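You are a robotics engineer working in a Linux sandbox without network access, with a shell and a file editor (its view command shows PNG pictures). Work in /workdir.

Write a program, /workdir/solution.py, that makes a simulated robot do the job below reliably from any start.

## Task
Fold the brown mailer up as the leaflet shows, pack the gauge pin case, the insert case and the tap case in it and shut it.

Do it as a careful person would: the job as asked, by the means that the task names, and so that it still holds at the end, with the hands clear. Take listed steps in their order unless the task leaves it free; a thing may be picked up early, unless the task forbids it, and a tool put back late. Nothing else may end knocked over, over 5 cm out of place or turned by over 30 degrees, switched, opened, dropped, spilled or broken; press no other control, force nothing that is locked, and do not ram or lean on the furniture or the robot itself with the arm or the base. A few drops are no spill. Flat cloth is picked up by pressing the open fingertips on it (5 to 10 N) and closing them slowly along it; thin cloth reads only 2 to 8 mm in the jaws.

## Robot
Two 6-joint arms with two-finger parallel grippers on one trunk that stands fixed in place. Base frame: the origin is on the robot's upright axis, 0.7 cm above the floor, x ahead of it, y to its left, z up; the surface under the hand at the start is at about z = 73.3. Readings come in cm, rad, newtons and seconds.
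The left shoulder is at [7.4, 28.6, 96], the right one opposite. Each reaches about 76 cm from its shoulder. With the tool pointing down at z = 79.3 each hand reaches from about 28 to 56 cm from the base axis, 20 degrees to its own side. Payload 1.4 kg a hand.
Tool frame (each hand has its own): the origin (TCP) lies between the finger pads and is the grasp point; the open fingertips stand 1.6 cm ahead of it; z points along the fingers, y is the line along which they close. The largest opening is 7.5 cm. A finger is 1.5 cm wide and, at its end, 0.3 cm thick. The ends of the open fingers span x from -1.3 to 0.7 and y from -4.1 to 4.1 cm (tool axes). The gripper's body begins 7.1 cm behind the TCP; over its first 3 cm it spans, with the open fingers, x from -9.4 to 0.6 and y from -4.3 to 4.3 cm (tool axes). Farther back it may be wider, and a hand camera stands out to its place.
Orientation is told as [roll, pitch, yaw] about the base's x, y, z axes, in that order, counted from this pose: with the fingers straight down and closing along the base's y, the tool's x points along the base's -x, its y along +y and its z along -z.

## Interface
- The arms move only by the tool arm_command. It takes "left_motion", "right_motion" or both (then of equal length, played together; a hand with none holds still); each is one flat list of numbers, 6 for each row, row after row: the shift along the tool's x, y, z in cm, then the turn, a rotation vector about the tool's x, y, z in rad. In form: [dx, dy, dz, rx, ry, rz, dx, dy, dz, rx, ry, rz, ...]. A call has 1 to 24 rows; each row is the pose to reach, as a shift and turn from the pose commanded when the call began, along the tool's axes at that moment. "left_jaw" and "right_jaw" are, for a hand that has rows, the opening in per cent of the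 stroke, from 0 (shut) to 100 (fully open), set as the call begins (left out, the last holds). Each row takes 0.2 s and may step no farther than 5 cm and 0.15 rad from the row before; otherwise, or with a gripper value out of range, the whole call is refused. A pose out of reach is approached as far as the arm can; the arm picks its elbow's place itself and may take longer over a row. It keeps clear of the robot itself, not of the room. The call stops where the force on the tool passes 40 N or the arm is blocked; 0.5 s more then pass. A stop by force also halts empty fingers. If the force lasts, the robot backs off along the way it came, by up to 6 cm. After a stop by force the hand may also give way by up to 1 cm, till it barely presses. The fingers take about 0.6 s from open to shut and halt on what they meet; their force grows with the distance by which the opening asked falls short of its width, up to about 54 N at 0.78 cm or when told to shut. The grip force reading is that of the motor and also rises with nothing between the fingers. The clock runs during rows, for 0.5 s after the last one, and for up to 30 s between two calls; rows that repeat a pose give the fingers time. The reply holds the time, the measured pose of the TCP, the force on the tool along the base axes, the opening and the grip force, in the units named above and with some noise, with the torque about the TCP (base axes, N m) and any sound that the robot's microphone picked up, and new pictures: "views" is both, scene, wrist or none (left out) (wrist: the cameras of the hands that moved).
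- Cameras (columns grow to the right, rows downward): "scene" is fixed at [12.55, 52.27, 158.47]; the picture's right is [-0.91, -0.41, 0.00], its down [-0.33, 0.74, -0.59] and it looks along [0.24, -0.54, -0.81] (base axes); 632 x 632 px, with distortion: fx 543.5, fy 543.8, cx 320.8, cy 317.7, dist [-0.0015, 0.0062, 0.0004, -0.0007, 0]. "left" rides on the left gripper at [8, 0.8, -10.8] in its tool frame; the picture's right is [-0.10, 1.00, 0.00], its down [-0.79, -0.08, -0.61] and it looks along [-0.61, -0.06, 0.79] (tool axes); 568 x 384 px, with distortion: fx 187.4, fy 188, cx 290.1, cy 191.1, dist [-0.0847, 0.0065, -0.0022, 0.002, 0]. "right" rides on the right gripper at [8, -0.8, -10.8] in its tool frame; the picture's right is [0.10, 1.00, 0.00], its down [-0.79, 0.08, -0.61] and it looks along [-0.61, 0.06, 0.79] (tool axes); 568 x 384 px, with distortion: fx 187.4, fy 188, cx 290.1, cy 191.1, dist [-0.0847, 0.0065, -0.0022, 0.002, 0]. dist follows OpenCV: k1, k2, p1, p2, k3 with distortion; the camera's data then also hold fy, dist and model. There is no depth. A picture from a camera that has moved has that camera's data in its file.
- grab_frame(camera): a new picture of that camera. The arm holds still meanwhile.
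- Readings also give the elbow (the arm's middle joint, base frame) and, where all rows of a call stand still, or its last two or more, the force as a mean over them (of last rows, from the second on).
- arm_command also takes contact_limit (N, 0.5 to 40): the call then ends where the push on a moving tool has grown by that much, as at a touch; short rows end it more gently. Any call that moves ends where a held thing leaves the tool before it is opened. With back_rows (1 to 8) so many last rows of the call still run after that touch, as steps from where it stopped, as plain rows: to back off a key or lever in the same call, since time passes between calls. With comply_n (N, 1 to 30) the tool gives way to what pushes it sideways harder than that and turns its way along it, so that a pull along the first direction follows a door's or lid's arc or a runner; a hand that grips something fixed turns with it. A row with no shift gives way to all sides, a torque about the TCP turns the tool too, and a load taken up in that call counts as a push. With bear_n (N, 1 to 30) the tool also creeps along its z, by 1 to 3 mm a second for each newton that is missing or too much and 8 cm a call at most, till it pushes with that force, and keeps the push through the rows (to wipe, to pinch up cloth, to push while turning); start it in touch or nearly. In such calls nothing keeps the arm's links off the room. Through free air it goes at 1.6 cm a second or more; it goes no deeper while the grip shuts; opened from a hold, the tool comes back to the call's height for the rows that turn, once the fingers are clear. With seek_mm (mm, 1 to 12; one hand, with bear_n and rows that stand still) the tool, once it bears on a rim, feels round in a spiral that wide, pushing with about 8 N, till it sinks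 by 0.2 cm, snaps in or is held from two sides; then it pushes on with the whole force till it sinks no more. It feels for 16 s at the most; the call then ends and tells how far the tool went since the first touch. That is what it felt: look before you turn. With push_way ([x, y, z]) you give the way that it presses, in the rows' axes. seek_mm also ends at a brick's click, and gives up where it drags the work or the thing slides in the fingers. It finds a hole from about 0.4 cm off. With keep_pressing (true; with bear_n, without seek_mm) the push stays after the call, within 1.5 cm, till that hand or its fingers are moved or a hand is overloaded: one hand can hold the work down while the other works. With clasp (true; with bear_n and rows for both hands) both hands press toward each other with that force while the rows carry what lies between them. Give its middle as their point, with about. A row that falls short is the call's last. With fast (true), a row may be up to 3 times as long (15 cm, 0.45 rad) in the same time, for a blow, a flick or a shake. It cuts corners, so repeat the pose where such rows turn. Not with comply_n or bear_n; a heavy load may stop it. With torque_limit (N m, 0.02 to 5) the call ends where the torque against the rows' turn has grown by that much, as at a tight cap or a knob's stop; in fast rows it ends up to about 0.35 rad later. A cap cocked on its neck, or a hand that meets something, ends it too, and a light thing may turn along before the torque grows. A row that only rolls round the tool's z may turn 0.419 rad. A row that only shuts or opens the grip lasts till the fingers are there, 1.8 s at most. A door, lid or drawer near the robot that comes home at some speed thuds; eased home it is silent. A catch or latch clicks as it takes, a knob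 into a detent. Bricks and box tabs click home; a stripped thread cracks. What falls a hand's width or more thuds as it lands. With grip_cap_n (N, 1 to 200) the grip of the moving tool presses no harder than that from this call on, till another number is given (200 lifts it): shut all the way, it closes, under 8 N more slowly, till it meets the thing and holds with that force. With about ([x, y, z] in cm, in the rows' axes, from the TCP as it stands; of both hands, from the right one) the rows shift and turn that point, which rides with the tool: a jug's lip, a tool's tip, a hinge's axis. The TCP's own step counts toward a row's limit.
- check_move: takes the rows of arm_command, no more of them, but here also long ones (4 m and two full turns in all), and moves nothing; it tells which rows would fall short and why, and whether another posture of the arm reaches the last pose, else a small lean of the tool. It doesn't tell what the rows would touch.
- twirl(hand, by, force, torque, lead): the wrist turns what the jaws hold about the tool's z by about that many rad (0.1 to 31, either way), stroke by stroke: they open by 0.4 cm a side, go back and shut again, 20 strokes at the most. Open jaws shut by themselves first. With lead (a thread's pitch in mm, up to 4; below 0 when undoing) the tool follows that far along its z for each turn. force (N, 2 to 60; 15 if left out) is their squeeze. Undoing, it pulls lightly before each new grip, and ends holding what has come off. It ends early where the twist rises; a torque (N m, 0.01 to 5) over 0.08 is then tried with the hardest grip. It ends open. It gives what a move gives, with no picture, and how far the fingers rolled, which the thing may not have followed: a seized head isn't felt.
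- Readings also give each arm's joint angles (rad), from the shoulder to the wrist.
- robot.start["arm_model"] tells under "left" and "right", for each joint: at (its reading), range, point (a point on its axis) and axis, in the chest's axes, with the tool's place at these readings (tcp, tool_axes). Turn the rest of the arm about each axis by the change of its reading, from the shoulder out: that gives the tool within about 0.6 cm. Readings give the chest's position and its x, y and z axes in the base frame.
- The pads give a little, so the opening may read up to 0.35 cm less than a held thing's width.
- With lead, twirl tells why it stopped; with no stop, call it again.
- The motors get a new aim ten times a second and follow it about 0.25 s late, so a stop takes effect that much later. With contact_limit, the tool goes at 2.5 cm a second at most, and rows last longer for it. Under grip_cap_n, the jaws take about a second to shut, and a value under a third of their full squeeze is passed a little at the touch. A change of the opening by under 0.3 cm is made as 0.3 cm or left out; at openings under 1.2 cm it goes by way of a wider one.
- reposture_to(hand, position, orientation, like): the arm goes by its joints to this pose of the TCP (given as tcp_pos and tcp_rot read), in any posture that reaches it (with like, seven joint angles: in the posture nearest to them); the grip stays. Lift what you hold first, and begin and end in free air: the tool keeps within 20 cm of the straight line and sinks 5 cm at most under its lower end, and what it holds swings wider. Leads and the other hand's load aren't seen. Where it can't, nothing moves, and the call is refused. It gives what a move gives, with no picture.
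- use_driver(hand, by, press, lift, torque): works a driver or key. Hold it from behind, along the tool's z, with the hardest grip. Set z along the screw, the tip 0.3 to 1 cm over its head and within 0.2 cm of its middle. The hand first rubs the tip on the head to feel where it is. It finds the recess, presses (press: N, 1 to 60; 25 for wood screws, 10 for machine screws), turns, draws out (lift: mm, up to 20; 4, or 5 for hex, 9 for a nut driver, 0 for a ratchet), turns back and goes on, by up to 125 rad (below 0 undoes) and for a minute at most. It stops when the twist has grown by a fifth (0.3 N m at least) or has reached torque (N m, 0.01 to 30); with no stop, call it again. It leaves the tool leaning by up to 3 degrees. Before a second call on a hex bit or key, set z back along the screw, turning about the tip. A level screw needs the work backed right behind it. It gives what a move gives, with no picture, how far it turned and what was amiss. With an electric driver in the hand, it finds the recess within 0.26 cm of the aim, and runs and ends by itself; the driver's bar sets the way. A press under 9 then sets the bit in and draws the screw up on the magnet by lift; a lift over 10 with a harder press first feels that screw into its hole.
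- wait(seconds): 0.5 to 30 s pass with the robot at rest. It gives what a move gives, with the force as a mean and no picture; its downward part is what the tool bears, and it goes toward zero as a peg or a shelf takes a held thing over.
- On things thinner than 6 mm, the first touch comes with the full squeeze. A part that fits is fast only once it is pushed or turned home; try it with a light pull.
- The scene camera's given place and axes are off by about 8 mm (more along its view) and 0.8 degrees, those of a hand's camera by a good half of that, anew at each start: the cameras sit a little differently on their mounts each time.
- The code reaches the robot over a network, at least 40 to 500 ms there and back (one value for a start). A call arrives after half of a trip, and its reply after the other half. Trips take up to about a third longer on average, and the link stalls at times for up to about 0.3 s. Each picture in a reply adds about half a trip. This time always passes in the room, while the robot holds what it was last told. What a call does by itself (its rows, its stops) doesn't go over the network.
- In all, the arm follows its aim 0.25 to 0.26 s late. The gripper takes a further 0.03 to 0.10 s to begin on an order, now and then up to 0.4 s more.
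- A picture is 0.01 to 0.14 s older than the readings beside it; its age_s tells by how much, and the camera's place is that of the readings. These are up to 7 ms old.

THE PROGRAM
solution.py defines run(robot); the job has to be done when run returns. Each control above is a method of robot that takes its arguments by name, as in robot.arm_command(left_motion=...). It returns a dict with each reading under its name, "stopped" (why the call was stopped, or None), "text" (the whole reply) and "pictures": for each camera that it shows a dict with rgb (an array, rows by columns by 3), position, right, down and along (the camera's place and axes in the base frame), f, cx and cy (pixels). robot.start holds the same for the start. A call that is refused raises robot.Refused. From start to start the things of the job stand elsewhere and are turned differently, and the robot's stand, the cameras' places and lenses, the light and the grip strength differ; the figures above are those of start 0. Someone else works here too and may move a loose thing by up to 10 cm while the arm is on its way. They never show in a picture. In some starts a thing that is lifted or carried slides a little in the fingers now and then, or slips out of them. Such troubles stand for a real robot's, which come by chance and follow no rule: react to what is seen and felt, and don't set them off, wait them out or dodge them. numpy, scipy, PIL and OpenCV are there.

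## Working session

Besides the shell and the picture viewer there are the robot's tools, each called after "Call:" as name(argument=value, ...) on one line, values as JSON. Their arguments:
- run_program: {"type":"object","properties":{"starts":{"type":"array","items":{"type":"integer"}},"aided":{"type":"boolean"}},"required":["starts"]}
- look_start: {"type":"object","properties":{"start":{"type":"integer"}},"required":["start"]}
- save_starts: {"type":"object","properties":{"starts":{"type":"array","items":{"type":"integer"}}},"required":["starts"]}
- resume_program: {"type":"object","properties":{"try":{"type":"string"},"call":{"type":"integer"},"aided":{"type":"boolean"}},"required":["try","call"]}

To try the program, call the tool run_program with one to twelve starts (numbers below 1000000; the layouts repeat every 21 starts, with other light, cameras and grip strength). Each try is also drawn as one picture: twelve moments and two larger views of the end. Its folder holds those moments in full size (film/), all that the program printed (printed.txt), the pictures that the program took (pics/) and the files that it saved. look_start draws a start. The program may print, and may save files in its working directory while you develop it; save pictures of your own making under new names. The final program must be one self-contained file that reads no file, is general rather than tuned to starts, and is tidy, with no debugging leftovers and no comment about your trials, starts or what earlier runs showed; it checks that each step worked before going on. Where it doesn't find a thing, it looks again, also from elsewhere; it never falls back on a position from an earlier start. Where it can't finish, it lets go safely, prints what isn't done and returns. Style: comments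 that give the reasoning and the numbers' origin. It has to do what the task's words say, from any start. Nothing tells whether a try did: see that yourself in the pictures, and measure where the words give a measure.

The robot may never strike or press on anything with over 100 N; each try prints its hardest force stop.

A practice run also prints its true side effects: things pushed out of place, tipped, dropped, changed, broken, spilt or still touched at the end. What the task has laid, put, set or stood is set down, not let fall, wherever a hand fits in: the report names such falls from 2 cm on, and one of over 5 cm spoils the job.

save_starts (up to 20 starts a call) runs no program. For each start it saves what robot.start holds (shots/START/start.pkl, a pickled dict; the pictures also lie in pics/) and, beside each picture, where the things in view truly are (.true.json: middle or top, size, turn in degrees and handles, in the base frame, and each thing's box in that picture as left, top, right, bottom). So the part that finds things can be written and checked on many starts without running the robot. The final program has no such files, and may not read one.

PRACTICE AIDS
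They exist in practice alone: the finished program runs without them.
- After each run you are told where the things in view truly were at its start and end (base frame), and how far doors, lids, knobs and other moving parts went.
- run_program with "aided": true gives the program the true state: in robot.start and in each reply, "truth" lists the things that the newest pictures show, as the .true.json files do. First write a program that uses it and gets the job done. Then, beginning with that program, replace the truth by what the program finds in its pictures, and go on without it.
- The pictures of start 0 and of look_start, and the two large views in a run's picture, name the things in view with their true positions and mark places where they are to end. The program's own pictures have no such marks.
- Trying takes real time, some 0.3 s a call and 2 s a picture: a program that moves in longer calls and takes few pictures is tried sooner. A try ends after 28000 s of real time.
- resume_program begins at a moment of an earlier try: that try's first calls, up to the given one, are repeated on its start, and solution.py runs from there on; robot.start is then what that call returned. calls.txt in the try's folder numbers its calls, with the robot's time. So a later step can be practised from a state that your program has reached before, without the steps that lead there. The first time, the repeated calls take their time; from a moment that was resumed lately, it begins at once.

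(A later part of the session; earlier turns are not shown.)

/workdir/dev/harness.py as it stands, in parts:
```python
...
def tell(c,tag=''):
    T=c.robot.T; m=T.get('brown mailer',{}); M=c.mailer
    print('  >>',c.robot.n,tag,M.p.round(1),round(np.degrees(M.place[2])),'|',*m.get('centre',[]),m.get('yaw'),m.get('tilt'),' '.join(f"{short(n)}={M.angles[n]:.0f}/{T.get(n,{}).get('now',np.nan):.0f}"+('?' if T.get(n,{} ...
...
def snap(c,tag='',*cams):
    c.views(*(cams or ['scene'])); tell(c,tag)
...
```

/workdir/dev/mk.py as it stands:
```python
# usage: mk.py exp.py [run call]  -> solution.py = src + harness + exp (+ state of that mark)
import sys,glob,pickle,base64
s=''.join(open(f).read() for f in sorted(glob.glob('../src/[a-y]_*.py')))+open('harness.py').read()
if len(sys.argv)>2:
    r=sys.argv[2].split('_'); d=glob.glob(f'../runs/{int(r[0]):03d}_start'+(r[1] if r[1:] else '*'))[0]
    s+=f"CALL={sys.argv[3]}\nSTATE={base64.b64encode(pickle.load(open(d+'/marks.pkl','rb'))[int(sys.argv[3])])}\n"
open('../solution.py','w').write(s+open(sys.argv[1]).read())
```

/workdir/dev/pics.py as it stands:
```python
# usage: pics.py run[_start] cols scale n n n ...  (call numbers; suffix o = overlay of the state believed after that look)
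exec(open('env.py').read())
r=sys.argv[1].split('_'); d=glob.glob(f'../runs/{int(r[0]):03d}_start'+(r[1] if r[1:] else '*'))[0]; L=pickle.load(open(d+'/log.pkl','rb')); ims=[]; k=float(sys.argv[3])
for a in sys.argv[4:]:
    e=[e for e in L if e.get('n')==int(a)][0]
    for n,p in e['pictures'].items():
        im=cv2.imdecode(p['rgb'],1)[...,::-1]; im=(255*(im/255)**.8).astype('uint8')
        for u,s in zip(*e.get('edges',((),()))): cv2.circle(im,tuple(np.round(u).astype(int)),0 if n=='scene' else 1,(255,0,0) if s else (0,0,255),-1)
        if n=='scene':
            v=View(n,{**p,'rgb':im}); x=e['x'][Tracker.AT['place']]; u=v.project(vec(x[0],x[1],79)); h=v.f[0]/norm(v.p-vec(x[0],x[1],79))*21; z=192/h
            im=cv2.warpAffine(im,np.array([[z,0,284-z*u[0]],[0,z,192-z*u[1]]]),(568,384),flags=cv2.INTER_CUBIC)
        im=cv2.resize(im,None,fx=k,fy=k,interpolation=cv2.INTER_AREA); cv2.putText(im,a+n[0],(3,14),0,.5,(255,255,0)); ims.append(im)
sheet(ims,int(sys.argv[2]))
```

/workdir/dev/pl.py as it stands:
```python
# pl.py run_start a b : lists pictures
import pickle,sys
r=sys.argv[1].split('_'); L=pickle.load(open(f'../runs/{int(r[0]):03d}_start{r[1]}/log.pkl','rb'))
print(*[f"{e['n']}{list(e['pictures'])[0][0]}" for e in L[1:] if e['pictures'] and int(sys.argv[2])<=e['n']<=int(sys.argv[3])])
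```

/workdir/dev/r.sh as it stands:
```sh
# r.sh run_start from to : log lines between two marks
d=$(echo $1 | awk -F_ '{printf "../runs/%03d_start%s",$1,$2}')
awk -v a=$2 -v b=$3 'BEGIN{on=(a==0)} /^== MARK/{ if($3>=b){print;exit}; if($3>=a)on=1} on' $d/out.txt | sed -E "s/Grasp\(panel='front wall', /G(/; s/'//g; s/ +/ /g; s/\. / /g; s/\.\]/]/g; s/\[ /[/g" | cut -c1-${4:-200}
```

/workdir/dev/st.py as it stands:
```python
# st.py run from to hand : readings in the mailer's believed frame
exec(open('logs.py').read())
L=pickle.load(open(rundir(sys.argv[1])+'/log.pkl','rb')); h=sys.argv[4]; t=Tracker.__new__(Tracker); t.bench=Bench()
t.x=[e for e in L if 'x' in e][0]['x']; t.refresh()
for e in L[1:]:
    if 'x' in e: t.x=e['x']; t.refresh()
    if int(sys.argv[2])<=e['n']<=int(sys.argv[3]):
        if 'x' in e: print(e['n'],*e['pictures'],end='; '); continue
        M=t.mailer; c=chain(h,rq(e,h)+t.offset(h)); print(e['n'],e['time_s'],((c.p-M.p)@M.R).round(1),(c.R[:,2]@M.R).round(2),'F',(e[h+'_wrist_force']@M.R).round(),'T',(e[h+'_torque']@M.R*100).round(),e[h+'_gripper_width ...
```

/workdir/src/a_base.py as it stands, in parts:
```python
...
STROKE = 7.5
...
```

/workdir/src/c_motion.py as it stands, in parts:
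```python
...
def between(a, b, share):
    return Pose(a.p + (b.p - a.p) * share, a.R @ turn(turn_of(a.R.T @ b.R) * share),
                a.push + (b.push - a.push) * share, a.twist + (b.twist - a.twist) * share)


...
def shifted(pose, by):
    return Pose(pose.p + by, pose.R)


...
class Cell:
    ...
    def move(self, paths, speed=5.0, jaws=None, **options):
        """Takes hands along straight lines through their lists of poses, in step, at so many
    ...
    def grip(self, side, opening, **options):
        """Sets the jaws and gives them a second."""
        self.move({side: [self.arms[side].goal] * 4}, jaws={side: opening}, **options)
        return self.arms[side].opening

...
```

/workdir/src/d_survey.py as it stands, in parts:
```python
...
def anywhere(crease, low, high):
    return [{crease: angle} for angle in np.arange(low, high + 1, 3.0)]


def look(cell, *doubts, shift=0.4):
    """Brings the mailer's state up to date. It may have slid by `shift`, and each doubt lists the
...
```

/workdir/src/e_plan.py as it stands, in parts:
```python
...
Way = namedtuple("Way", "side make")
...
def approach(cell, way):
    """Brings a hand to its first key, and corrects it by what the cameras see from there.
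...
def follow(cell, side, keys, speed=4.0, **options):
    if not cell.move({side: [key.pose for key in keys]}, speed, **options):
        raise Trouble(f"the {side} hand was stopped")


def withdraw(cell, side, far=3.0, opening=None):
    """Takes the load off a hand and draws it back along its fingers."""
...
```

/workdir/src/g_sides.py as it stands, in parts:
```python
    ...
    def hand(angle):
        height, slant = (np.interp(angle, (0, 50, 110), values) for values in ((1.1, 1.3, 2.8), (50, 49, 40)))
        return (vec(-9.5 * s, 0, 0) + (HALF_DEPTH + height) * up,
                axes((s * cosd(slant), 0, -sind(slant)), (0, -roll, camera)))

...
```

```bash
cd /workdir/dev; python3 pics.py 49_11 3 0.8 409 410 411; sed -n '/^class Tracker/,$p' ../src/b_vision.py
```

```text
class Tracker:
    """A Kalman filter over all that the pictures can tell.

    It holds each arm's joint offsets (a steady part, and one that drifts with the posture), how
    each camera sits, the bench's height, and the mailer's pose and crease angles.
    """

    AT = spans(left_offset=6, left_drift=6, left_mount=6, right_offset=6, right_drift=6, right_mount=6,
               scene=6, bench=1, place=3, lift=3, creases=len(CREASES))
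    DRIFT = np.radians(vec(0.12, 0.15, 0.15, 0.25, 0.25, 0.3))

    def __init__(self, start, poses):
        self.bench = Bench()
        self.grey, self.given, self.posture = {}, {}, {}
        for name, picture in start["pictures"].items():
            view = View(name, picture)
            p, R = poses[name][:2] if name in SIDE else (np.zeros(3), np.eye(3))
            self.given[name] = ((view.p - p) @ R, R.T @ view.R)
        # The spreads are those that the robot's description names.
        arm = np.r_[np.radians([0.7, 0.7, 0.7, 1.8, 1.8, 1.8]), self.DRIFT, [0.5] * 3, [0.007] * 3]
        spread = np.r_[arm, arm, [1.0] * 3, [0.014] * 3, 1.0, np.full(6 + len(CREASES), 0.002)]
        self.x = np.zeros(len(spread))
        self.x[self.AT["bench"]] = self.bench.z
        self.P = np.diag(spread ** 2)
        self.refresh()

    def part(self, name):
        return self.x[self.AT[name]]

    def offset(self, side):
        """True joint angles minus their readings."""
        return self.part(side + "_offset") + self.part(side + "_drift")

    def refresh(self):
        (x, y, yaw), (lift, roll, pitch) = self.part("place"), self.part("lift")
        self.bench.z = self.part("bench")[0]
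        self.mailer = Mailer(vec(x, y, self.bench.z + HALF_CARD + lift), turn([roll, pitch, 0]) @ turn(yaw * UP),
                             dict(zip(CREASES, np.degrees(self.part("creases")))))

    def reset(self, index, value, spread):
        self.x[index] = value
        self.P[index, :] = self.P[:, index] = 0
        self.P[index, index] = np.square(spread)
        self.refresh()

    def crease_index(self, name):
        return self.AT["creases"][CREASES.index(name)]

    def assume(self, angles, spread=3.0):
        for name, angle in angles.items():
            self.reset(self.crease_index(name), np.radians(angle), np.radians(spread))

    def expect(self, mailer, spread):
        """Sets the floor's pose. Off the bench, its height and tilt are uncertain too."""
        lift = np.r_[mailer.p[2] - self.bench.z - HALF_CARD, turn_of(mailer.R @ turn(-mailer.place[2] * UP))[:2]]
        aloft = norm(lift * [1, 20, 20]) > 0.8
        self.reset(self.AT["place"], mailer.place, spread * vec(1, 1, 0.08))
        self.reset(self.AT["lift"], lift * aloft, vec(0.8, 0.06, 0.06) * aloft + 0.002)

    def moved_to(self, side, q):
        """The drift is forgotten over about a radian of joint travel."""
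        keep = np.exp(-norm(q - self.posture.get(side, q)))
        at = self.AT[side + "_drift"]
        self.posture[side] = q
        self.x[at] *= keep
        self.P[at, :] *= keep
        self.P[:, at] *= keep
        self.P[at, at] += (1 - keep ** 2) * self.DRIFT ** 2

    def aim(self, view):
        """Puts a view's camera where it is believed to be. Returns the state's entries that move
        it, and for each the twist (turn, shift of the origin) that it gives the camera."""
        p, R = self.given[view.name]
        if view.name in SIDE:
            arm = chain(view.name, view.q + self.offset(view.name))
            error, pivot, M = self.part(view.name + "_mount"), arm.p, arm.R
            view.p = pivot + M @ turn(error[3:]) @ (p + error[:3])
        else:
            error, M = self.part("scene"), np.eye(3)
            view.p = pivot = p + error[:3]
        view.R = M @ turn(error[3:]) @ R
        twists = np.r_[np.c_[np.zeros((3, 3)), M.T], np.c_[M.T, np.cross(pivot, M.T)]]
        if view.name not in SIDE:
            return self.AT["scene"], twists
        joints = np.c_[arm.axes, np.cross(arm.points, arm.axes)]
        return np.concatenate([self.AT[view.name + k] for k in ("_offset", "_drift", "_mount")]), \
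            np.r_[joints, joints, twists]

    def view(self, name, picture, spheres):
        view = View(name, picture, self.grey.get(name))
        view.q = self.posture.get(name)
        self.aim(view)
        view.mask_out(spheres, self.bench)
        return view

    def find_fingertips(self, view, opening):
        """The open fingertips, a known way apart, show where the camera sits on its hand."""
        self.aim(view)
        arm = chain(view.name, view.q + self.offset(view.name))
        found, scores = zip(*(fingertip_pixel(view, arm, opening, sign) for sign in (1, -1)))
        if min(scores) < 0.8:
            return None
        corners = arm.p + vec((0.55, opening / 2 + 0.07, 0), (0.55, -opening / 2 - 0.07, 0)) @ arm.R.T
        off_ray = [np.eye(3) - np.outer(ray, ray) for ray in view.rays(np.array(found))]
        camera = np.linalg.solve(sum(off_ray), sum(M @ corner for M, corner in zip(off_ray, corners)))
        return self.part(view.name + "_mount")[:3] + (camera - view.p) @ arm.R

    def search_place(self, views, shift, swing, panels=EVERY_PANEL):
        """Slides and turns the mailer by up to so much, till its panels show as card in all views."""
        mailer, rng = self.mailer, np.random.default_rng(0)
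        points = mailer.spread(FACE_POINT, FACE_PANEL)[panels[FACE_PANEL]] - mailer.p
        span = vec(shift, shift, swing)
        tries = np.r_[np.zeros((1, 3)), rng.uniform(-1, 1, (int(200 + 40 * shift ** 2 * swing), 3)) * span]
        for scatter in (1.2, 0.6, 0.3, 0):
            moved = points @ turn(tries[:, 2:] * UP).transpose(0, 2, 1) + mailer.p + (tries * [1, 1, 0])[:, None]
            votes = np.hstack([sample(view.vote, view.project(moved) / GRID) for view in views])
            # Bench where card should be speaks clearly; card may be any panel, so it counts less.
            score = np.minimum(votes, 0.25 * votes).sum(-1) - np.square(tries / span).sum(-1)
            best = tries[np.argsort(-score)[:12]]
            tries = np.r_[best, np.repeat(best, 25, 0) + rng.normal(0, scatter, (300, 3)) * [1, 1, 0.08]]
        self.x[self.AT["place"]] += best[0]
        self.refresh()

    def likeliest(self, views, shapes, moving):
        """Of shapes that differ in the moving panels, the one that agrees best with the pictures."""
        scores = np.zeros(len(shapes))
        corners = np.concatenate([shape.point(PANELS[name].outline, name)
                                  for shape in shapes[::4] + shapes[-1:] for name in np.array(NAMES)[moving]])
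        for view in views:
            rays, vote = view.rays(view.pixels).reshape(-1, 3), view.vote.ravel()
            middle = unit(unit(corners - view.p).mean(0))
            near = (vote != 0) & (rays @ middle > (unit(corners - view.p) @ middle).min() - 0.005)
            rays, vote, light = rays[near], vote[near], view.light[::GRID, ::GRID].ravel()[near]
            behind, steady = card_hits(self.mailer, view.p, rays, ~moving)
            pixel = norm(corners - view.p).mean() / view.f[0]
            for k, shape in enumerate(shapes):
                # Each panel should show as card, and in one shade; its edges should show as edges.
                depth, panel = card_hits(shape, view.p, rays, moving)
                panel = np.where(depth < behind, panel, steady)
                area = vote[panel >= 0].sum()
                for index in np.unique(panel[(panel >= 0) & (vote > 0.5)]):
                    shades = light[(panel == index) & (vote > 0.5)]
                    area -= 0.8 * np.minimum(abs(shades - np.median(shades)) / 0.25, 1).sum()
                edges = visible_edges(shape, view, moving)
                distinct = np.unique(np.int32(edges.uv * pixel / 0.5) @ [1, 9999], return_index=True)[1]
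                strength = edge_strength(view, edges, int(np.clip(0.15 / pixel, 2, 4))).max(1, initial=0)[distinct]
                scores[k] += area * (GRID * pixel) ** 2 + 0.6 * (np.minimum(strength, 1) - 0.5).sum()
        self.scores = scores
        return shapes[np.argmax(scores)]

    def choose(self, views, folds):
        """Of several settings of the same creases, takes the one that suits the pictures best."""
        best = self.likeliest(views, [self.mailer.bent(fold) for fold in folds], swinging(folds[0]))
        self.assume({name: best.angles[name] for name in folds[0]}, 4.0)

    def fit(self, views, reaches=(0.8, 0.5, 0.3, 0.25)):
        """Pulls the whole state to the edges found within so many cm of the expected ones.
        Returns the share of the outline that was found."""
        prior, known = self.x.copy(), np.linalg.inv(self.P)
        for reach in reaches:
            H, g = known.copy(), known @ (prior - self.x)
            matched, expected = 0, 1
            for view in views:
                index, twists = self.aim(view)
                edges = visible_edges(self.mailer, view)
                if len(edges.uv) < 5:
                    continue
                miss, found = self.edge_misses(view, edges, reach)
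                # Each edge point's motion across its line of sight, for each entry of the state.
                lever = np.c_[np.cross(edges.point, edges.across), edges.across]
                J = np.zeros((len(miss), len(self.x)))
                J[:, index] = -lever @ twists.T
                self.fill_mailer_columns(J, edges)
                # Neighbouring points err alike, so each counts as a ninth of a measurement.
                error = np.hypot(0.05, 0.5 * norm(edges.point - view.p) / view.f[0]) * np.where(edges.silhouette, 1, 2)
                weight = found / (1 + (miss / np.maximum(reach / 3, error)) ** 2) / (3 * error) ** 2
                H += J.T @ (J * weight[:, None])
                g += J.T @ (weight * miss)
                matched += (found & edges.silhouette & (abs(miss) < 0.2)).sum()
                expected += edges.silhouette.sum()
            self.x += np.linalg.solve(H, g)
            self.refresh()
        self.P = np.linalg.inv(H)
        for view in views:
            self.aim(view)
        return matched / expected

    @staticmethod
    def edge_misses(view, edges, reach):
        """How far (cm) across each expected edge the best real one lies, and whether there is one."""
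        scale = ((view.project(edges.point + 0.05 * edges.across) - edges.uv) * edges.normal).sum(-1) / 0.05
        limit = np.clip(reach * scale, 2.5, 30)
        steps = np.arange(-int(limit.max()) - 1, int(limit.max()) + 2)
        strength = edge_strength(view, edges, steps[-1])
        at = np.argmax(strength * np.maximum(1 - 0.5 * (steps / limit[:, None]) ** 2, 0) * (abs(steps) <= limit[:, None]), 1)
        rows, at = np.arange(len(at)), np.clip(at, 1, len(steps) - 2)
        before, peak, after = (strength[rows, at + k] for k in (-1, 0, 1))
        fraction = np.clip((after - before) / np.maximum(4 * peak - 2 * before - 2 * after, 1e-3), -1, 1)
        return (steps[at] + fraction) / scale, peak > 0.5

    def fill_mailer_columns(self, J, edges):
        mailer = self.mailer
        moment = np.cross(edges.point - mailer.p, edges.across)
        J[:, self.AT["bench"]] = edges.across[:, 2:]
        J[:, self.AT["place"]] = np.c_[edges.across[:, :2], moment[:, 2]]
        J[:, self.AT["lift"]] = np.c_[edges.across[:, 2], moment[:, :2]]
        for name in CREASES:
            panel = PANELS[name]
            axis = mailer.frames[name][1] @ vec(panel.outward[1], -panel.outward[0], 0)
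            on = CARRIED[name][edges.panel]
            arm = edges.point[on] - mailer.point(panel.outward * panel.crease, name)
            J[on, self.crease_index(name)] = np.cross(arm, edges.across[on]) @ axis
```

View /workdir/tmp/a.png

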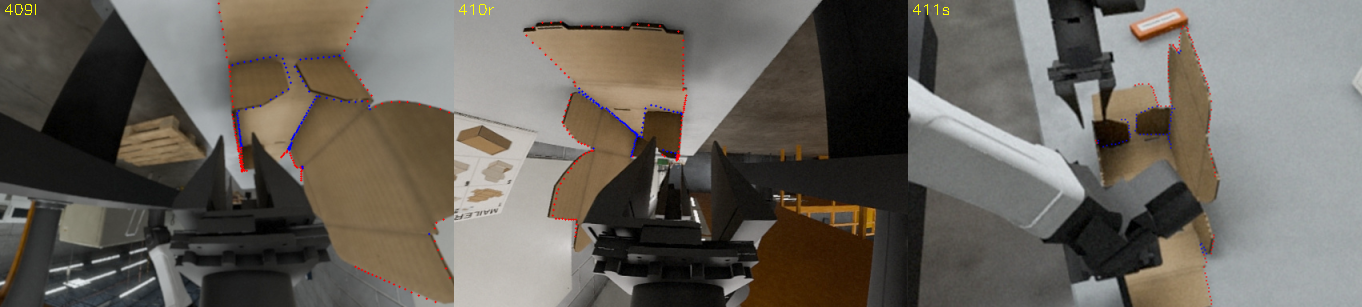

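```bash
cd /workdir/dev; sh r.sh 49_11 21 100 150 | grep -v '^==' ; sh r.sh 49_7 21 73 150| grep -v '^=='; python3 st.py 49_11 464 465 right; grep -h '!! 465' ../runs/049_start11/out.txt
```

```text
 pry left {lean: 0, along: 5, camera: 1}
 31 l press at [5.2 -7.8 -0.2] err [0.2 0.1 -0.2] [-0 -0 -1] F [-1 -1 21] T [67 -17 13] w 7.5
 32 l squeeze 15.0 at [5.2 -7.8 -0.2] err [0.2 0.1 -0.2] [0 -0 -0] F [-1 -1 22] T [76 -1 7] w 7.06
 33 l top at [5.3 -4.8 0.3] err [0.3 1.3 -2.8] [5 0 1] F [-0 1 17] T [-12 -8 3] w 0.81
 >> 35 top [47.3 13.6 74.1] 150 | 48.1 13.8 74.2 150.0 0 FW=-0/9
 >> 40 0.90 [47.5 13.7 74.1] 150 | 48.1 13.8 74.2 150.0 0 FW=9/9
 pry left {lean: 0, along: 5, camera: 1}
 52 l press at [5 -8 -0.3] err [0 -0.1 -0.3] [-0 -0 0] F [1 0 19] T [21 2 -9] w 7.5
 53 l squeeze 15.9 at [5 -8 -0.3] err [0 -0.2 -0.3] [0 -0 -0] F [-3 -2 19] T [60 -11 6] w 6.72
 54 l top at [4.9 -5.3 0.7] err [-0.1 0.8 -2.4] [4 1 1] F [0 -3 18] T [-1 -3 -3] w 1.65
 >> 56 top [47.5 13.7 74.2] 150 | 47.9 13.4 74.2 150.0 0 FW=9/10
 >> 61 0.91 [47.4 13.3 74.2] 150 | 47.9 13.4 74.2 150.0 0 FW=10/10
 pry left {lean: 0, along: 5, camera: 1}
 70 l press at [5.2 -7.8 -0.3] err [0.2 -0 -0.3] [-0 -0 -0] F [-0 -1 19] T [57 -4 10] w 7.5
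 71 l squeeze 10.7 at [5.2 -7.8 -0.3] err [0.2 -0 -0.3] [-0 -0 -0] F [-0 -1 18] T [69 -2 6] w 6.72
 !! 72 stopped in row 9 (left hand): the force on the tool passed its limit at 40 N (the readings are from after the stop); the commanded pose is now 
fold the front wall: the left hand was stopped
TROUBLE 13 [carry_out, raise_front_wall, pry, follow]
 >> 80 recovered 0.40 [47.2 12.8 74.2] 150 | 47.7 12.9 74.2 150.0 0 FW=9/10
 pry left {lean: 0, along: 5, camera: 1}
 91 l press at [5 -7.6 -0.3] err [0 0.2 -0.3] [-0 -0 -0] F [-1 -2 20] T [69 -18 14] w 7.39
 92 l squeeze 14.3 at [5 -7.6 -0.3] err [-0 0.3 -0.3] [0 -0 -0] F [-2 -2 23] T [72 -6 13] w 7.14
 93 l top at [5.1 -6 2.2] err [0.1 0.1 -0.9] [2 -1 0] F [1 -4 22] T [28 2 5] w 5.29
 >> 95 top [47.2 12.8 74.2] 150 | 47.5 12.5 74.2 151.0 0 FW=9/74
 >> 100 0.89 [47 12.3 74.2] 151 | 47.5 12.4 74.2 151.0 0 FW=37/40
 drag [40.18 16.32 -152.43] [38 20 -180.01] goal [38 20 -180.01]
 >> 33 dragged 0.96 [39.1 18.8 74 ] -172 | 39.4 19.2 73.9 -170.0 0 
 pry left {lean: 12, along: 5, camera: 1}
 47 l press at [5.7 -8.2 0 ] err [0.7 -0.3 -0.1] [-1 -1 -0] F [-1 1 21] T [-20 -12 8] w 7.48
 48 l squeeze 11.1 at [5.6 -8.2 0 ] err [0.6 -0.3 -0.1] [-1 -1 -0] F [-1 -0 22] T [58 -4 3] w 6.65
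 49 l top at [5.6 -5.9 2 ] err [0.6 0.1 -1.2] [1 -2 1] F [1 -3 17] T [5 -6 -7] w 3.67
 >> 51 top [39.1 18.7 74 ] -171 | 39.4 19.1 73.9 -170.0 0 FW=-0/19
 >> 56 0.95 [39.3 18.2 74 ] -171 | 39.6 18.7 73.9 -170.0 0 FW=19/18
 pry left {lean: 12, along: 5, camera: 1}
 64 l press at [5.6 -8 -0 ] err [0.6 -0.3 -0.2] [-1 -1 -0] F [-1 1 21] T [-19 -13 11] w 7.21
 65 l squeeze 10.5 at [5.6 -8 -0 ] err [0.6 -0.3 -0.1] [-1 -1 -0] F [-1 -1 20] T [54 -1 9] w 6.26
 66 l top at [5.6 -6.3 2.6] err [0.6 -0.2 -0.6] [0 -1 1] F [2 -4 20] T [18 11 9] w 5.07
 >> 68 top [39.3 18.2 74 ] -171 | 39.6 18.8 73.9 -170.0 0 FW=18/84
 >> 73 0.95 [39.4 18.2 74 ] -171 | 39.7 18.7 73.9 -170.0 0 FW=48/48
464 768.5 [17.8  5.7 18.2] [-0.51  0.06 -0.86] F [  0. -10.  -2.] T [ 9. -5. -0.] 5.32 [0.2  0.9  0.82 1.24 1.06 0.61]
465 771.7 [17.3 11.4 11.8] [-0.63 -0.01 -0.78] F [ 0. -3.  2.] T [ -0. -12.   2.] 5.32 [0.13 1.37 0.29 1.41 0.9  1.23]
  !! 465 None right hand out of reach, approached as far as the arm can: row 13 (row 13: the arm can't take that pose from this posture; short by 0.8 cm and 0.07 rad)
```

```bash
cd /workdir/dev; cat > x1.py <<'E'
def main(c):
    for n in (1,0):
        way=Way('left',partial(pry_keys,lean=0,along=5,camera=1)); side='left'
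        keys=approach(c,way)
        follow(c,side,keys[1:3]); hand(c,side,'press')
        c.grip(side,0,grip_cap_n=16); hand(c,side,f'sq {c.reply[side+"_grasp_force"]}'); snap(c,'','left')
        P=[k.pose for k in keys[3:]]
        for part in ([P[0:2],[between(P[1],P[2],.6)],[between(P[2],P[3],.3)],[P[3]]] if n else [P[:4]]):
            c.move({side:part},6); hand(c,side,f'{c.reply[side+"_grasp_force"]}'); snap(c,'','left')
        c.move({side:[shifted(P[2],0)]},8,{side:STROKE}); withdraw(c,side,3); look(c,anywhere('front wall',0,60),shift=2); tell(c)
E
python3 mk.py x1.py 49_11 40; python3 st.py 49_11 70 74 left
```

```text
70 137.0 [ 5.4 -7.8 -0.2] [ 0.01  0.04 -1.  ] F [-0. -1. 19.] T [57. -4. 10.] 7.5 [ 0.2   0.97  1.31  0.87  1.53 -0.35]
71 143.3 [ 5.4 -7.8 -0.2] [ 0.01  0.04 -1.  ] F [-0. -1. 18.] T [69. -2.  6.] 6.72 [ 0.2   0.97  1.31  0.87  1.53 -0.35]
72 145.7 [ 5.2 -7.8  1.4] [ 0.   -0.41 -0.91] F [2. 0. 0.] T [-2.  8.  2.] 5.38 [ 0.37  0.87  1.5   0.69  1.99 -0.18]
73 146.6 [ 5.1 -7.6  1.4] [-0.   -0.4  -0.92] F [6. 0. 2.] T [-1.  3.  4.] 5.4 [ 0.38  0.87  1.49  0.69  1.98 -0.19]
74 148.1 [ 5.1 -7.6  1.4] [-0.   -0.4  -0.92] F [7. 1. 2.] T [-8. -0. -4.] 5.4 [ 0.38  0.87  1.49  0.69  1.98 -0.19]
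```

Call:
resume_program(try="049_start11", call=40, aided=true)

```text
start 11: the program ran to its end; ended at 139 s after 48 calls; force stops 0; side effects: none; picture: runs/050_start11/film.png
truly, at the start (base frame, cm): brown mailer middle [47.9, 13.7, 74.2], turned 150.0 degrees; gauge pin case middle [54.1, -28.3, 74.9], turned -70.0 degrees; brown mailer inside top [47.7, 13.3, 74.3], turned 150.0 degrees; insert case middle [52.8, 32.0, 74.8], turned -22.0 degrees; tap case middle [68.4, -26.4, 74.8], turned -64.0 degrees; brown mailer right outer wall middle [36.9, 20.1, 74.2], turned to -0.0 degrees (shut 90.0, open 0.0); brown mailer right wall top middle [34.1, 21.7, 74.2], turned to 0.0 degrees (shut 90.0, open 0.0); brown mailer tuck flap middle [35.7, -7.2, 74.2], turned to -0.0 degrees (shut 90.0, open 0.0); brown mailer right back ear middle [33.6, 12.6, 74.2], turned to 0.0 degrees (shut 90.0, open 0.0); brown mailer right inner wall middle [31.4, 23.3, 74.2], turned to 0.0 degrees (shut 90.0, open 0.0); brown mailer right front ear middle [41.8, 26.7, 74.2], turned to -0.0 degrees (shut 90.0, open 0.0); brown mailer lid middle [39.6, -0.5, 74.2], turned to -0.0 degrees (shut 90.0, open 0.0); brown mailer right lid wing middle [30.2, 4.9, 74.2], turned to 0.0 degrees (shut 90.0, open 0.0); brown mailer back wall middle [43.7, 6.5, 74.2], turned to -0.0 degrees (shut 90.0, open 0.0); brown mailer front wall middle [52.1, 20.8, 74.2], turned to 0.0 degrees (shut 90.0, open 0.0); brown mailer left lid wing middle [48.9, -6.1, 74.2], turned to 0.0 degrees (shut 90.0, open 0.0)
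truly, at the end (base frame, cm): brown mailer middle [47.8, 13.1, 74.2], turned 150.0 degrees; gauge pin case middle [54.1, -28.3, 74.9], turned -70.0 degrees; brown mailer inside top [47.6, 12.7, 74.3], turned 150.0 degrees; insert case middle [52.8, 32.0, 74.8], turned -22.0 degrees; tap case middle [68.4, -26.4, 74.8], turned -64.0 degrees; brown mailer front wall middle [51.8, 20.0, 75.4], turned to 24.5 degrees (shut 90.0, open 0.0); brown mailer right front ear middle [41.5, 25.8, 75.3], turned to 0.0 degrees (shut 90.0, open 0.0); brown mailer right outer wall middle [36.8, 19.4, 74.2], turned to 0.0 degrees (shut 90.0, open 0.0); brown mailer right wall top middle [34.0, 21.0, 74.2], turned to -0.0 degrees (shut 90.0, open 0.0); brown mailer back wall middle [43.7, 5.8, 74.2], turned to -0.0 degrees (shut 90.0, open 0.0); brown mailer right inner wall middle [31.2, 22.6, 74.2], turned to 0.0 degrees (shut 90.0, open 0.0); brown mailer right back ear middle [33.5, 11.9, 74.2], turned to 0.0 degrees (shut 90.0, open 0.0); brown mailer left front ear middle [62.1, 14.0, 75.3], turned to 0.0 degrees (shut 90.0, open 0.0); brown mailer left outer wall middle [58.9, 6.7, 74.2], turned to 0.0 degrees (shut 90.0, open 0.0); brown mailer left wall top middle [61.7, 5.1, 74.2], turned to 0.0 degrees (shut 90.0, open 0.0); brown mailer left back ear middle [54.1, 0.1, 74.2], turned to 0.0 degrees (shut 90.0, open 0.0)
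truly, parts that move: brown mailer right outer wall turns from 90 (shut) to 0 (open) degrees: -0 at the start, -0 to 0.1 on the way, 0 at the end; brown mailer right wall top turns from 90 (shut) to 0 (open) degrees: 0 at the start, 0 to 0 on the way, -0 at the end; brown mailer tuck flap turns from 90 (shut) to 0 (open) degrees: -0 at the start, -0 to -0 on the way, -0 at the end; brown mailer right back ear turns from 90 (shut) to 0 (open) degrees: 0 at the start, 0 to 0 on the way, 0 at the end; brown mailer right inner wall turns from 90 (shut) to 0 (open) degrees: 0 at the start, 0 to 0 on the way, 0 at the end; brown mailer right front ear turns from 90 (shut) to 0 (open) degrees: -0 at the start, -0 to -0 on the way, 0 at the end; brown mailer lid turns from 90 (shut) to 0 (open) degrees: -0 at the start, -0 to -0 on the way, -0 at the end; brown mailer right lid wing turns from 90 (shut) to 0 (open) degrees: 0 at the start, 0 to 0 on the way, 0 at the end
```

```bash
cd /workdir/dev; sh r.sh 50_11 0 999 | sed -E 's/\[[0-9. -]*\] -?[0-9]+ \|//'; python3 pl.py 50_11 0 999
```

```text
 52 l press at [5.1 -7.8 -0.2] err [0.1 0 -0.3] [-0 -0 -0] F [1 -1 19] T [57 -12 13] w 7.5
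 53 l sq 9.7 at [5.1 -7.7 -0.2] err [0.1 0.1 -0.3] [-0 -0 -1] F [1 -1 20] T [69 -4 10] w 6.97
 >> 54  48.1 13.9 74.2 150.0 0 FW=9/9
 55 l 5.4 at [5.1 -8 0.2] err [0.1 -0.1 -0.2] [-0 0 -0] F [-1 0 17] T [60 -15 -11] w 6.08
 >> 56  48.0 13.6 74.2 150.0 0 FW=9/17
 57 l 14.7 at [5 -7.9 0.6] err [-0 -0.2 -0.4] [0 0 -0] F [-5 -2 16] T [62 -11 -11] w 5.46
 >> 58  48.0 13.5 74.2 150.0 0 FW=9/24
 59 l 13.2 at [5 -7.7 1 ] err [-0 -0.1 -0.5] [1 0 -0] F [-4 -3 16] T [64 -13 -12] w 5.46
 >> 60  48.0 13.5 74.2 150.0 0 FW=9/34
 61 l 10.0 at [5 -7.3 1.3] err [0 -0 -0.7] [1 -0 -0] F [-2 -2 22] T [60 -16 -3] w 5.38
 >> 62  48.0 13.5 74.2 150.0 0 FW=9/45
 >> 67  47.9 13.3 74.2 150.0 0 FW=17/17
 79 l press at [5.2 -7.6 -0.4] err [0.2 0.1 -0.4] [0 -1 -0] F [0 -0 20] T [60 -9 8] w 7.14
 80 l sq 16.2 at [5.2 -8 -0.4] err [0.2 -0.3 -0.4] [-0 -0 -0] F [-1 -2 21] T [61 -5 6] w 5.43
 >> 81  47.9 13.3 74.2 150.0 0 FW=17/19
 82 l 15.9 at [5.1 -7.4 1.2] err [0.1 -0.1 -0.9] [1 -0 1] F [-1 -1 21] T [58 -3 -10] w 5.15
 >> 83  47.9 13.3 74.2 150.0 0 FW=17/55
 >> 88  47.8 13.1 74.2 150.0 0 FW=23/24
== MARK 88 end t 138.0 cpu 2
44l 45r 46s 54l 56l 58l 60l 62l 65l 66r 67s 71l 72r 73s 81l 83l 86l 87r 88s
```

```bash
cd /workdir; ls -la src dev; wc src/*.py; cat src/y_job.py
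```

```text
dev:
total 276
drwxr-xr-x  2 agent agent 4096 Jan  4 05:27 .
drwxr-xr-x 10 agent agent 4096 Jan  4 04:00 ..
-rw-r--r--  1 agent agent 1019 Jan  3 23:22 aid.py
-rw-r--r--  1 agent agent 1019 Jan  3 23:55 cal1.py
-rw-r--r--  1 agent agent 1493 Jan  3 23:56 cal2.py
-rw-r--r--  1 agent agent 1783 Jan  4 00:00 cal3.py
-rw-r--r--  1 agent agent  873 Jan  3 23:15 common.py
-rw-r--r--  1 agent agent  792 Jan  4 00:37 cs.py
-rw-r--r--  1 agent agent 1074 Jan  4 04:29 dbg.py
-rw-r--r--  1 agent agent 4342 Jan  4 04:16 dry.py
-rw-r--r--  1 agent agent  586 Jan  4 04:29 dryall.sh
-rw-r--r--  1 agent agent 1395 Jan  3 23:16 e1.py
-rw-r--r--  1 agent agent 1381 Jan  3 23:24 e2.py
-rw-r--r--  1 agent agent 1105 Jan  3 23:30 e3.py
-rw-r--r--  1 agent agent 1524 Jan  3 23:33 e4.py
-rw-r--r--  1 agent agent 1282 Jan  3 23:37 e5.py
-rw-r--r--  1 agent agent 1534 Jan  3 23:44 e6.py
-rw-r--r--  1 agent agent  640 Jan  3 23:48 e7.py
-rw-r--r--  1 agent agent 1562 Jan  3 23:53 e8.py
-rw-r--r--  1 agent agent  814 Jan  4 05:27 ears.py
-rw-r--r--  1 agent agent  448 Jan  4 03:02 ed.py
-rw-r--r--  1 agent agent 1261 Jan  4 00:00 env.py
-rw-r--r--  1 agent agent 1562 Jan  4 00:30 fmap.py
-rw-r--r--  1 agent agent 1456 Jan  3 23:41 geo.py
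-rw-r--r--  1 agent agent  723 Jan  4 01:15 guard.py
-rw-r--r--  1 agent agent 4395 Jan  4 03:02 harness.py
-rw-r--r--  1 agent agent 1496 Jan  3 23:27 kin.py
-rw-r--r--  1 agent agent  217 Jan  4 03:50 l.sh
-rw-r--r--  1 agent agent 1471 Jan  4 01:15 lay.py
-rw-r--r--  1 agent agent 2692 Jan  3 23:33 lib0.py
-rw-r--r--  1 agent agent 1261 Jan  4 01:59 logs.py
-rw-r--r--  1 agent agent 1108 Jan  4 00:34 m1.py
-rw-r--r--  1 agent agent  524 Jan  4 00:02 mk.py
-rw-r--r--  1 agent agent  767 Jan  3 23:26 mont.py
-rw-r--r--  1 agent agent  229 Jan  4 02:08 o.sh
-rw-r--r--  1 agent agent 1540 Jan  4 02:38 ortho.py
-rw-r--r--  1 agent agent  121 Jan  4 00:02 out.sh
-rw-r--r--  1 agent agent    0 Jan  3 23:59 out.txt
-rw-r--r--  1 agent agent 1558 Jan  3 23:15 outline.py
-rw-r--r--  1 agent agent 1112 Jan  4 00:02 pics.py
-rw-r--r--  1 agent agent  284 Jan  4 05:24 pl.py
-rw-r--r--  1 agent agent 2837 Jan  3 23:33 pnp.py
-rw-r--r--  1 agent agent  338 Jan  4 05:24 r.sh
-rw-r--r--  1 agent agent 1204 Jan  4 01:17 rm.py
-rw-r--r--  1 agent agent  545 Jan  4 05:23 s.sh
-rw-r--r--  1 agent agent  757 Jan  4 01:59 scan.py
-rw-r--r--  1 agent agent  720 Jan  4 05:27 sides.py
-rw-r--r--  1 agent agent  674 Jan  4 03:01 st.py
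-rw-r--r--  1 agent agent 2086 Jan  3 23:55 sysid.py
-rw-r--r--  1 agent agent  449 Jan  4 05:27 t.py
-rw-r--r--  1 agent agent  569 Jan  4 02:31 tab.py
-rw-r--r--  1 agent agent 1628 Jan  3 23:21 top.py
-rw-r--r--  1 agent agent  965 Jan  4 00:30 top2.py
-rw-r--r--  1 agent agent 1153 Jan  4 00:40 top3.py
-rw-r--r--  1 agent agent  499 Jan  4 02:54 tr.py
-rw-r--r--  1 agent agent 2215 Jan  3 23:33 vis0.py
-rw-r--r--  1 agent agent  677 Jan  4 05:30 x1.py
-rw-r--r--  1 agent agent 1274 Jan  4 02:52 x10.py
-rw-r--r--  1 agent agent 1013 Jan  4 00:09 x2.py
-rw-r--r--  1 agent agent  870 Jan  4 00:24 x3.py
-rw-r--r--  1 agent agent 1333 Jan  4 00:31 x4.py
-rw-r--r--  1 agent agent  244 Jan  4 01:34 x5.py
-rw-r--r--  1 agent agent 1696 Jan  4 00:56 x6.py
-rw-r--r--  1 agent agent 1193 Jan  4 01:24 x7.py
-rw-r--r--  1 agent agent  193 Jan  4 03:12 x8.py
-rw-r--r--  1 agent agent  243 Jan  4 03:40 x9.py
-rw-r--r--  1 agent agent  512 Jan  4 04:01 xa.py
-rw-r--r--  1 agent agent  613 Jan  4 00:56 zoom.py

src:
total 136
drwxr-xr-x  2 agent agent  4096 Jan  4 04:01 .
drwxr-xr-x 10 agent agent  4096 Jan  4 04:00 ..
-rw-r--r--  1 agent agent 12092 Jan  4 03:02 a_base.py
-rw-r--r--  1 agent agent 21671 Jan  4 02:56 b_vision.py
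-rw-r--r--  1 agent agent 14389 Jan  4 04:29 c_motion.py
-rw-r--r--  1 agent agent 10530 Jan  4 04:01 d_survey.py
-rw-r--r--  1 agent agent 16367 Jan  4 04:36 e_plan.py
-rw-r--r--  1 agent agent  8441 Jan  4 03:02 f_walls.py
-rw-r--r--  1 agent agent  8984 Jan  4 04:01 g_sides.py
-rw-r--r--  1 agent agent 10286 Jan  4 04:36 h_cases.py
-rw-r--r--  1 agent agent  6236 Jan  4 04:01 i_lid.py
-rw-r--r--  1 agent agent  3645 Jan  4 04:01 y_job.py
   280   1715  12092 src/a_base.py
   411   2672  21671 src/b_vision.py
   285   1770  14389 src/c_motion.py
   196   1349  10530 src/d_survey.py
   340   1983  16367 src/e_plan.py
   165   1004   8441 src/f_walls.py
   180   1176   8984 src/g_sides.py
   199   1297  10286 src/h_cases.py
   126    782   6236 src/i_lid.py
    83    409   3645 src/y_job.py
  2265  14157 112641 total


# ------------------------------------------------------------------ the job

# A step is worked at till it is seen to be done. Its doubts are those to look into after trouble.
Step = namedtuple("Step", "what done work doubts")
ATTEMPTS = 8


def folded_to(name, least):
    return lambda cell: cell.mailer.angles[name] > least


def job():
    """The steps in the leaflet's order. The cases go in before the lid's flaps bar the way."""
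    def crease(name, least, work, low=-20):
        return Step("fold the " + name, folded_to(name, least), work, [anywhere(name, low, 110)])

    yield crease("front wall", 74, raise_front_wall, 0)
    yield crease("back wall", 74, raise_back_wall, 0)
    for side, wall in itertools.product(SIDE, ("front", "back")):
        yield crease(f"{side} {wall} ear", 68, partial(fold_ear, side=side, wall=wall))
    for side in SIDE:
        yield Step(f"lock the {side} side wall", folded_to(side + " outer wall", 80), partial(fold_side, side=side), [side_states(side)])
    for name in [*SLOTS] * 2:   # a later case may shift an earlier one
        yield Step("pack the " + name, partial(is_packed, name=name), partial(pack, name=name), [])
    for side in SIDE:
        yield crease(side + " lid wing", 86, partial(fold_wing, side=side))
    yield crease(TUCK, 48, fold_tuck)
    yield Step("shut the lid", folded_to("lid", 85), shut_lid, [LID_STATES])


def seek_case(cell, name):
    """Looks over the bench from one place after another till a case is seen."""
    for x, y, swing in ((48, 28, 10), (48, 46, -20), (66, 15, 20), (40, 0, 35), (30, 40, -45)):
        for side in sorted(SIDE, key=lambda side: -SIDE[side] * cell.cases.get(name, cell.mailer).p[1]):
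            try:
                cell.travel(side, watching(cell, side, vec(x, SIDE[side] * y, 0), swing))
            except Trouble:
                continue
            if find_case(cell, cell.views(side), name):
                return tellcase(cell,name)
    raise Trouble(f"the {name} is nowhere to be seen")


def find_cases(cell, views):
    for name in CASES:
        if name not in cell.inside and not find_case(cell, views, name):
            seek_case(cell, name)


def clear_hands(cell):
    """Lets go of everything, the holding hand last and only once the mailer is back on the bench."""
    for side in sorted(SIDE, key=lambda side: cell.arms[side].anchor is not None):
        arm = cell.arms[side]
        if arm.case and arm.opening > 1.1:
            put_aside(cell, side)
        arm.load, arm.case = np.zeros((0, 4)), None
        if arm.anchor:
            cell.move({side: [arm.anchor]})
        if arm.anchor or cell.clearance(side, cell.joints(side), arm.opening) < 1:
            withdraw(cell, side, 4, max(arm.opening, 2.4))
    cell.tracker.reset(cell.tracker.AT["lift"], 0, 0.002)
    for side in sorted(SIDE, key=lambda side: -SIDE[side] * cell.pose(side).p[1]):
        stand_by(cell, side)


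def carry_out(cell, step):
    """True once the step is done."""
    upset = False
    for attempt in range(ATTEMPTS):
        try:
            if upset:
                clear_hands(cell)
                find_cases(cell, look(cell, *step.doubts, shift=3)); tell(cell,f'recovered {cell.match:.2f}')
                upset = False
            if step.done(cell):
                return True
            step.work(cell); mark(cell,step.what)
        except Trouble as trouble:
            print(f"{step.what}: {trouble}"); print('TROUBLE',traceback.format_exc().count('\n'),[l.split(' in ')[-1] for l in traceback.format_exc().split('\n') if 'File' in l])
            upset = True
    return not upset and step.done(cell)
```

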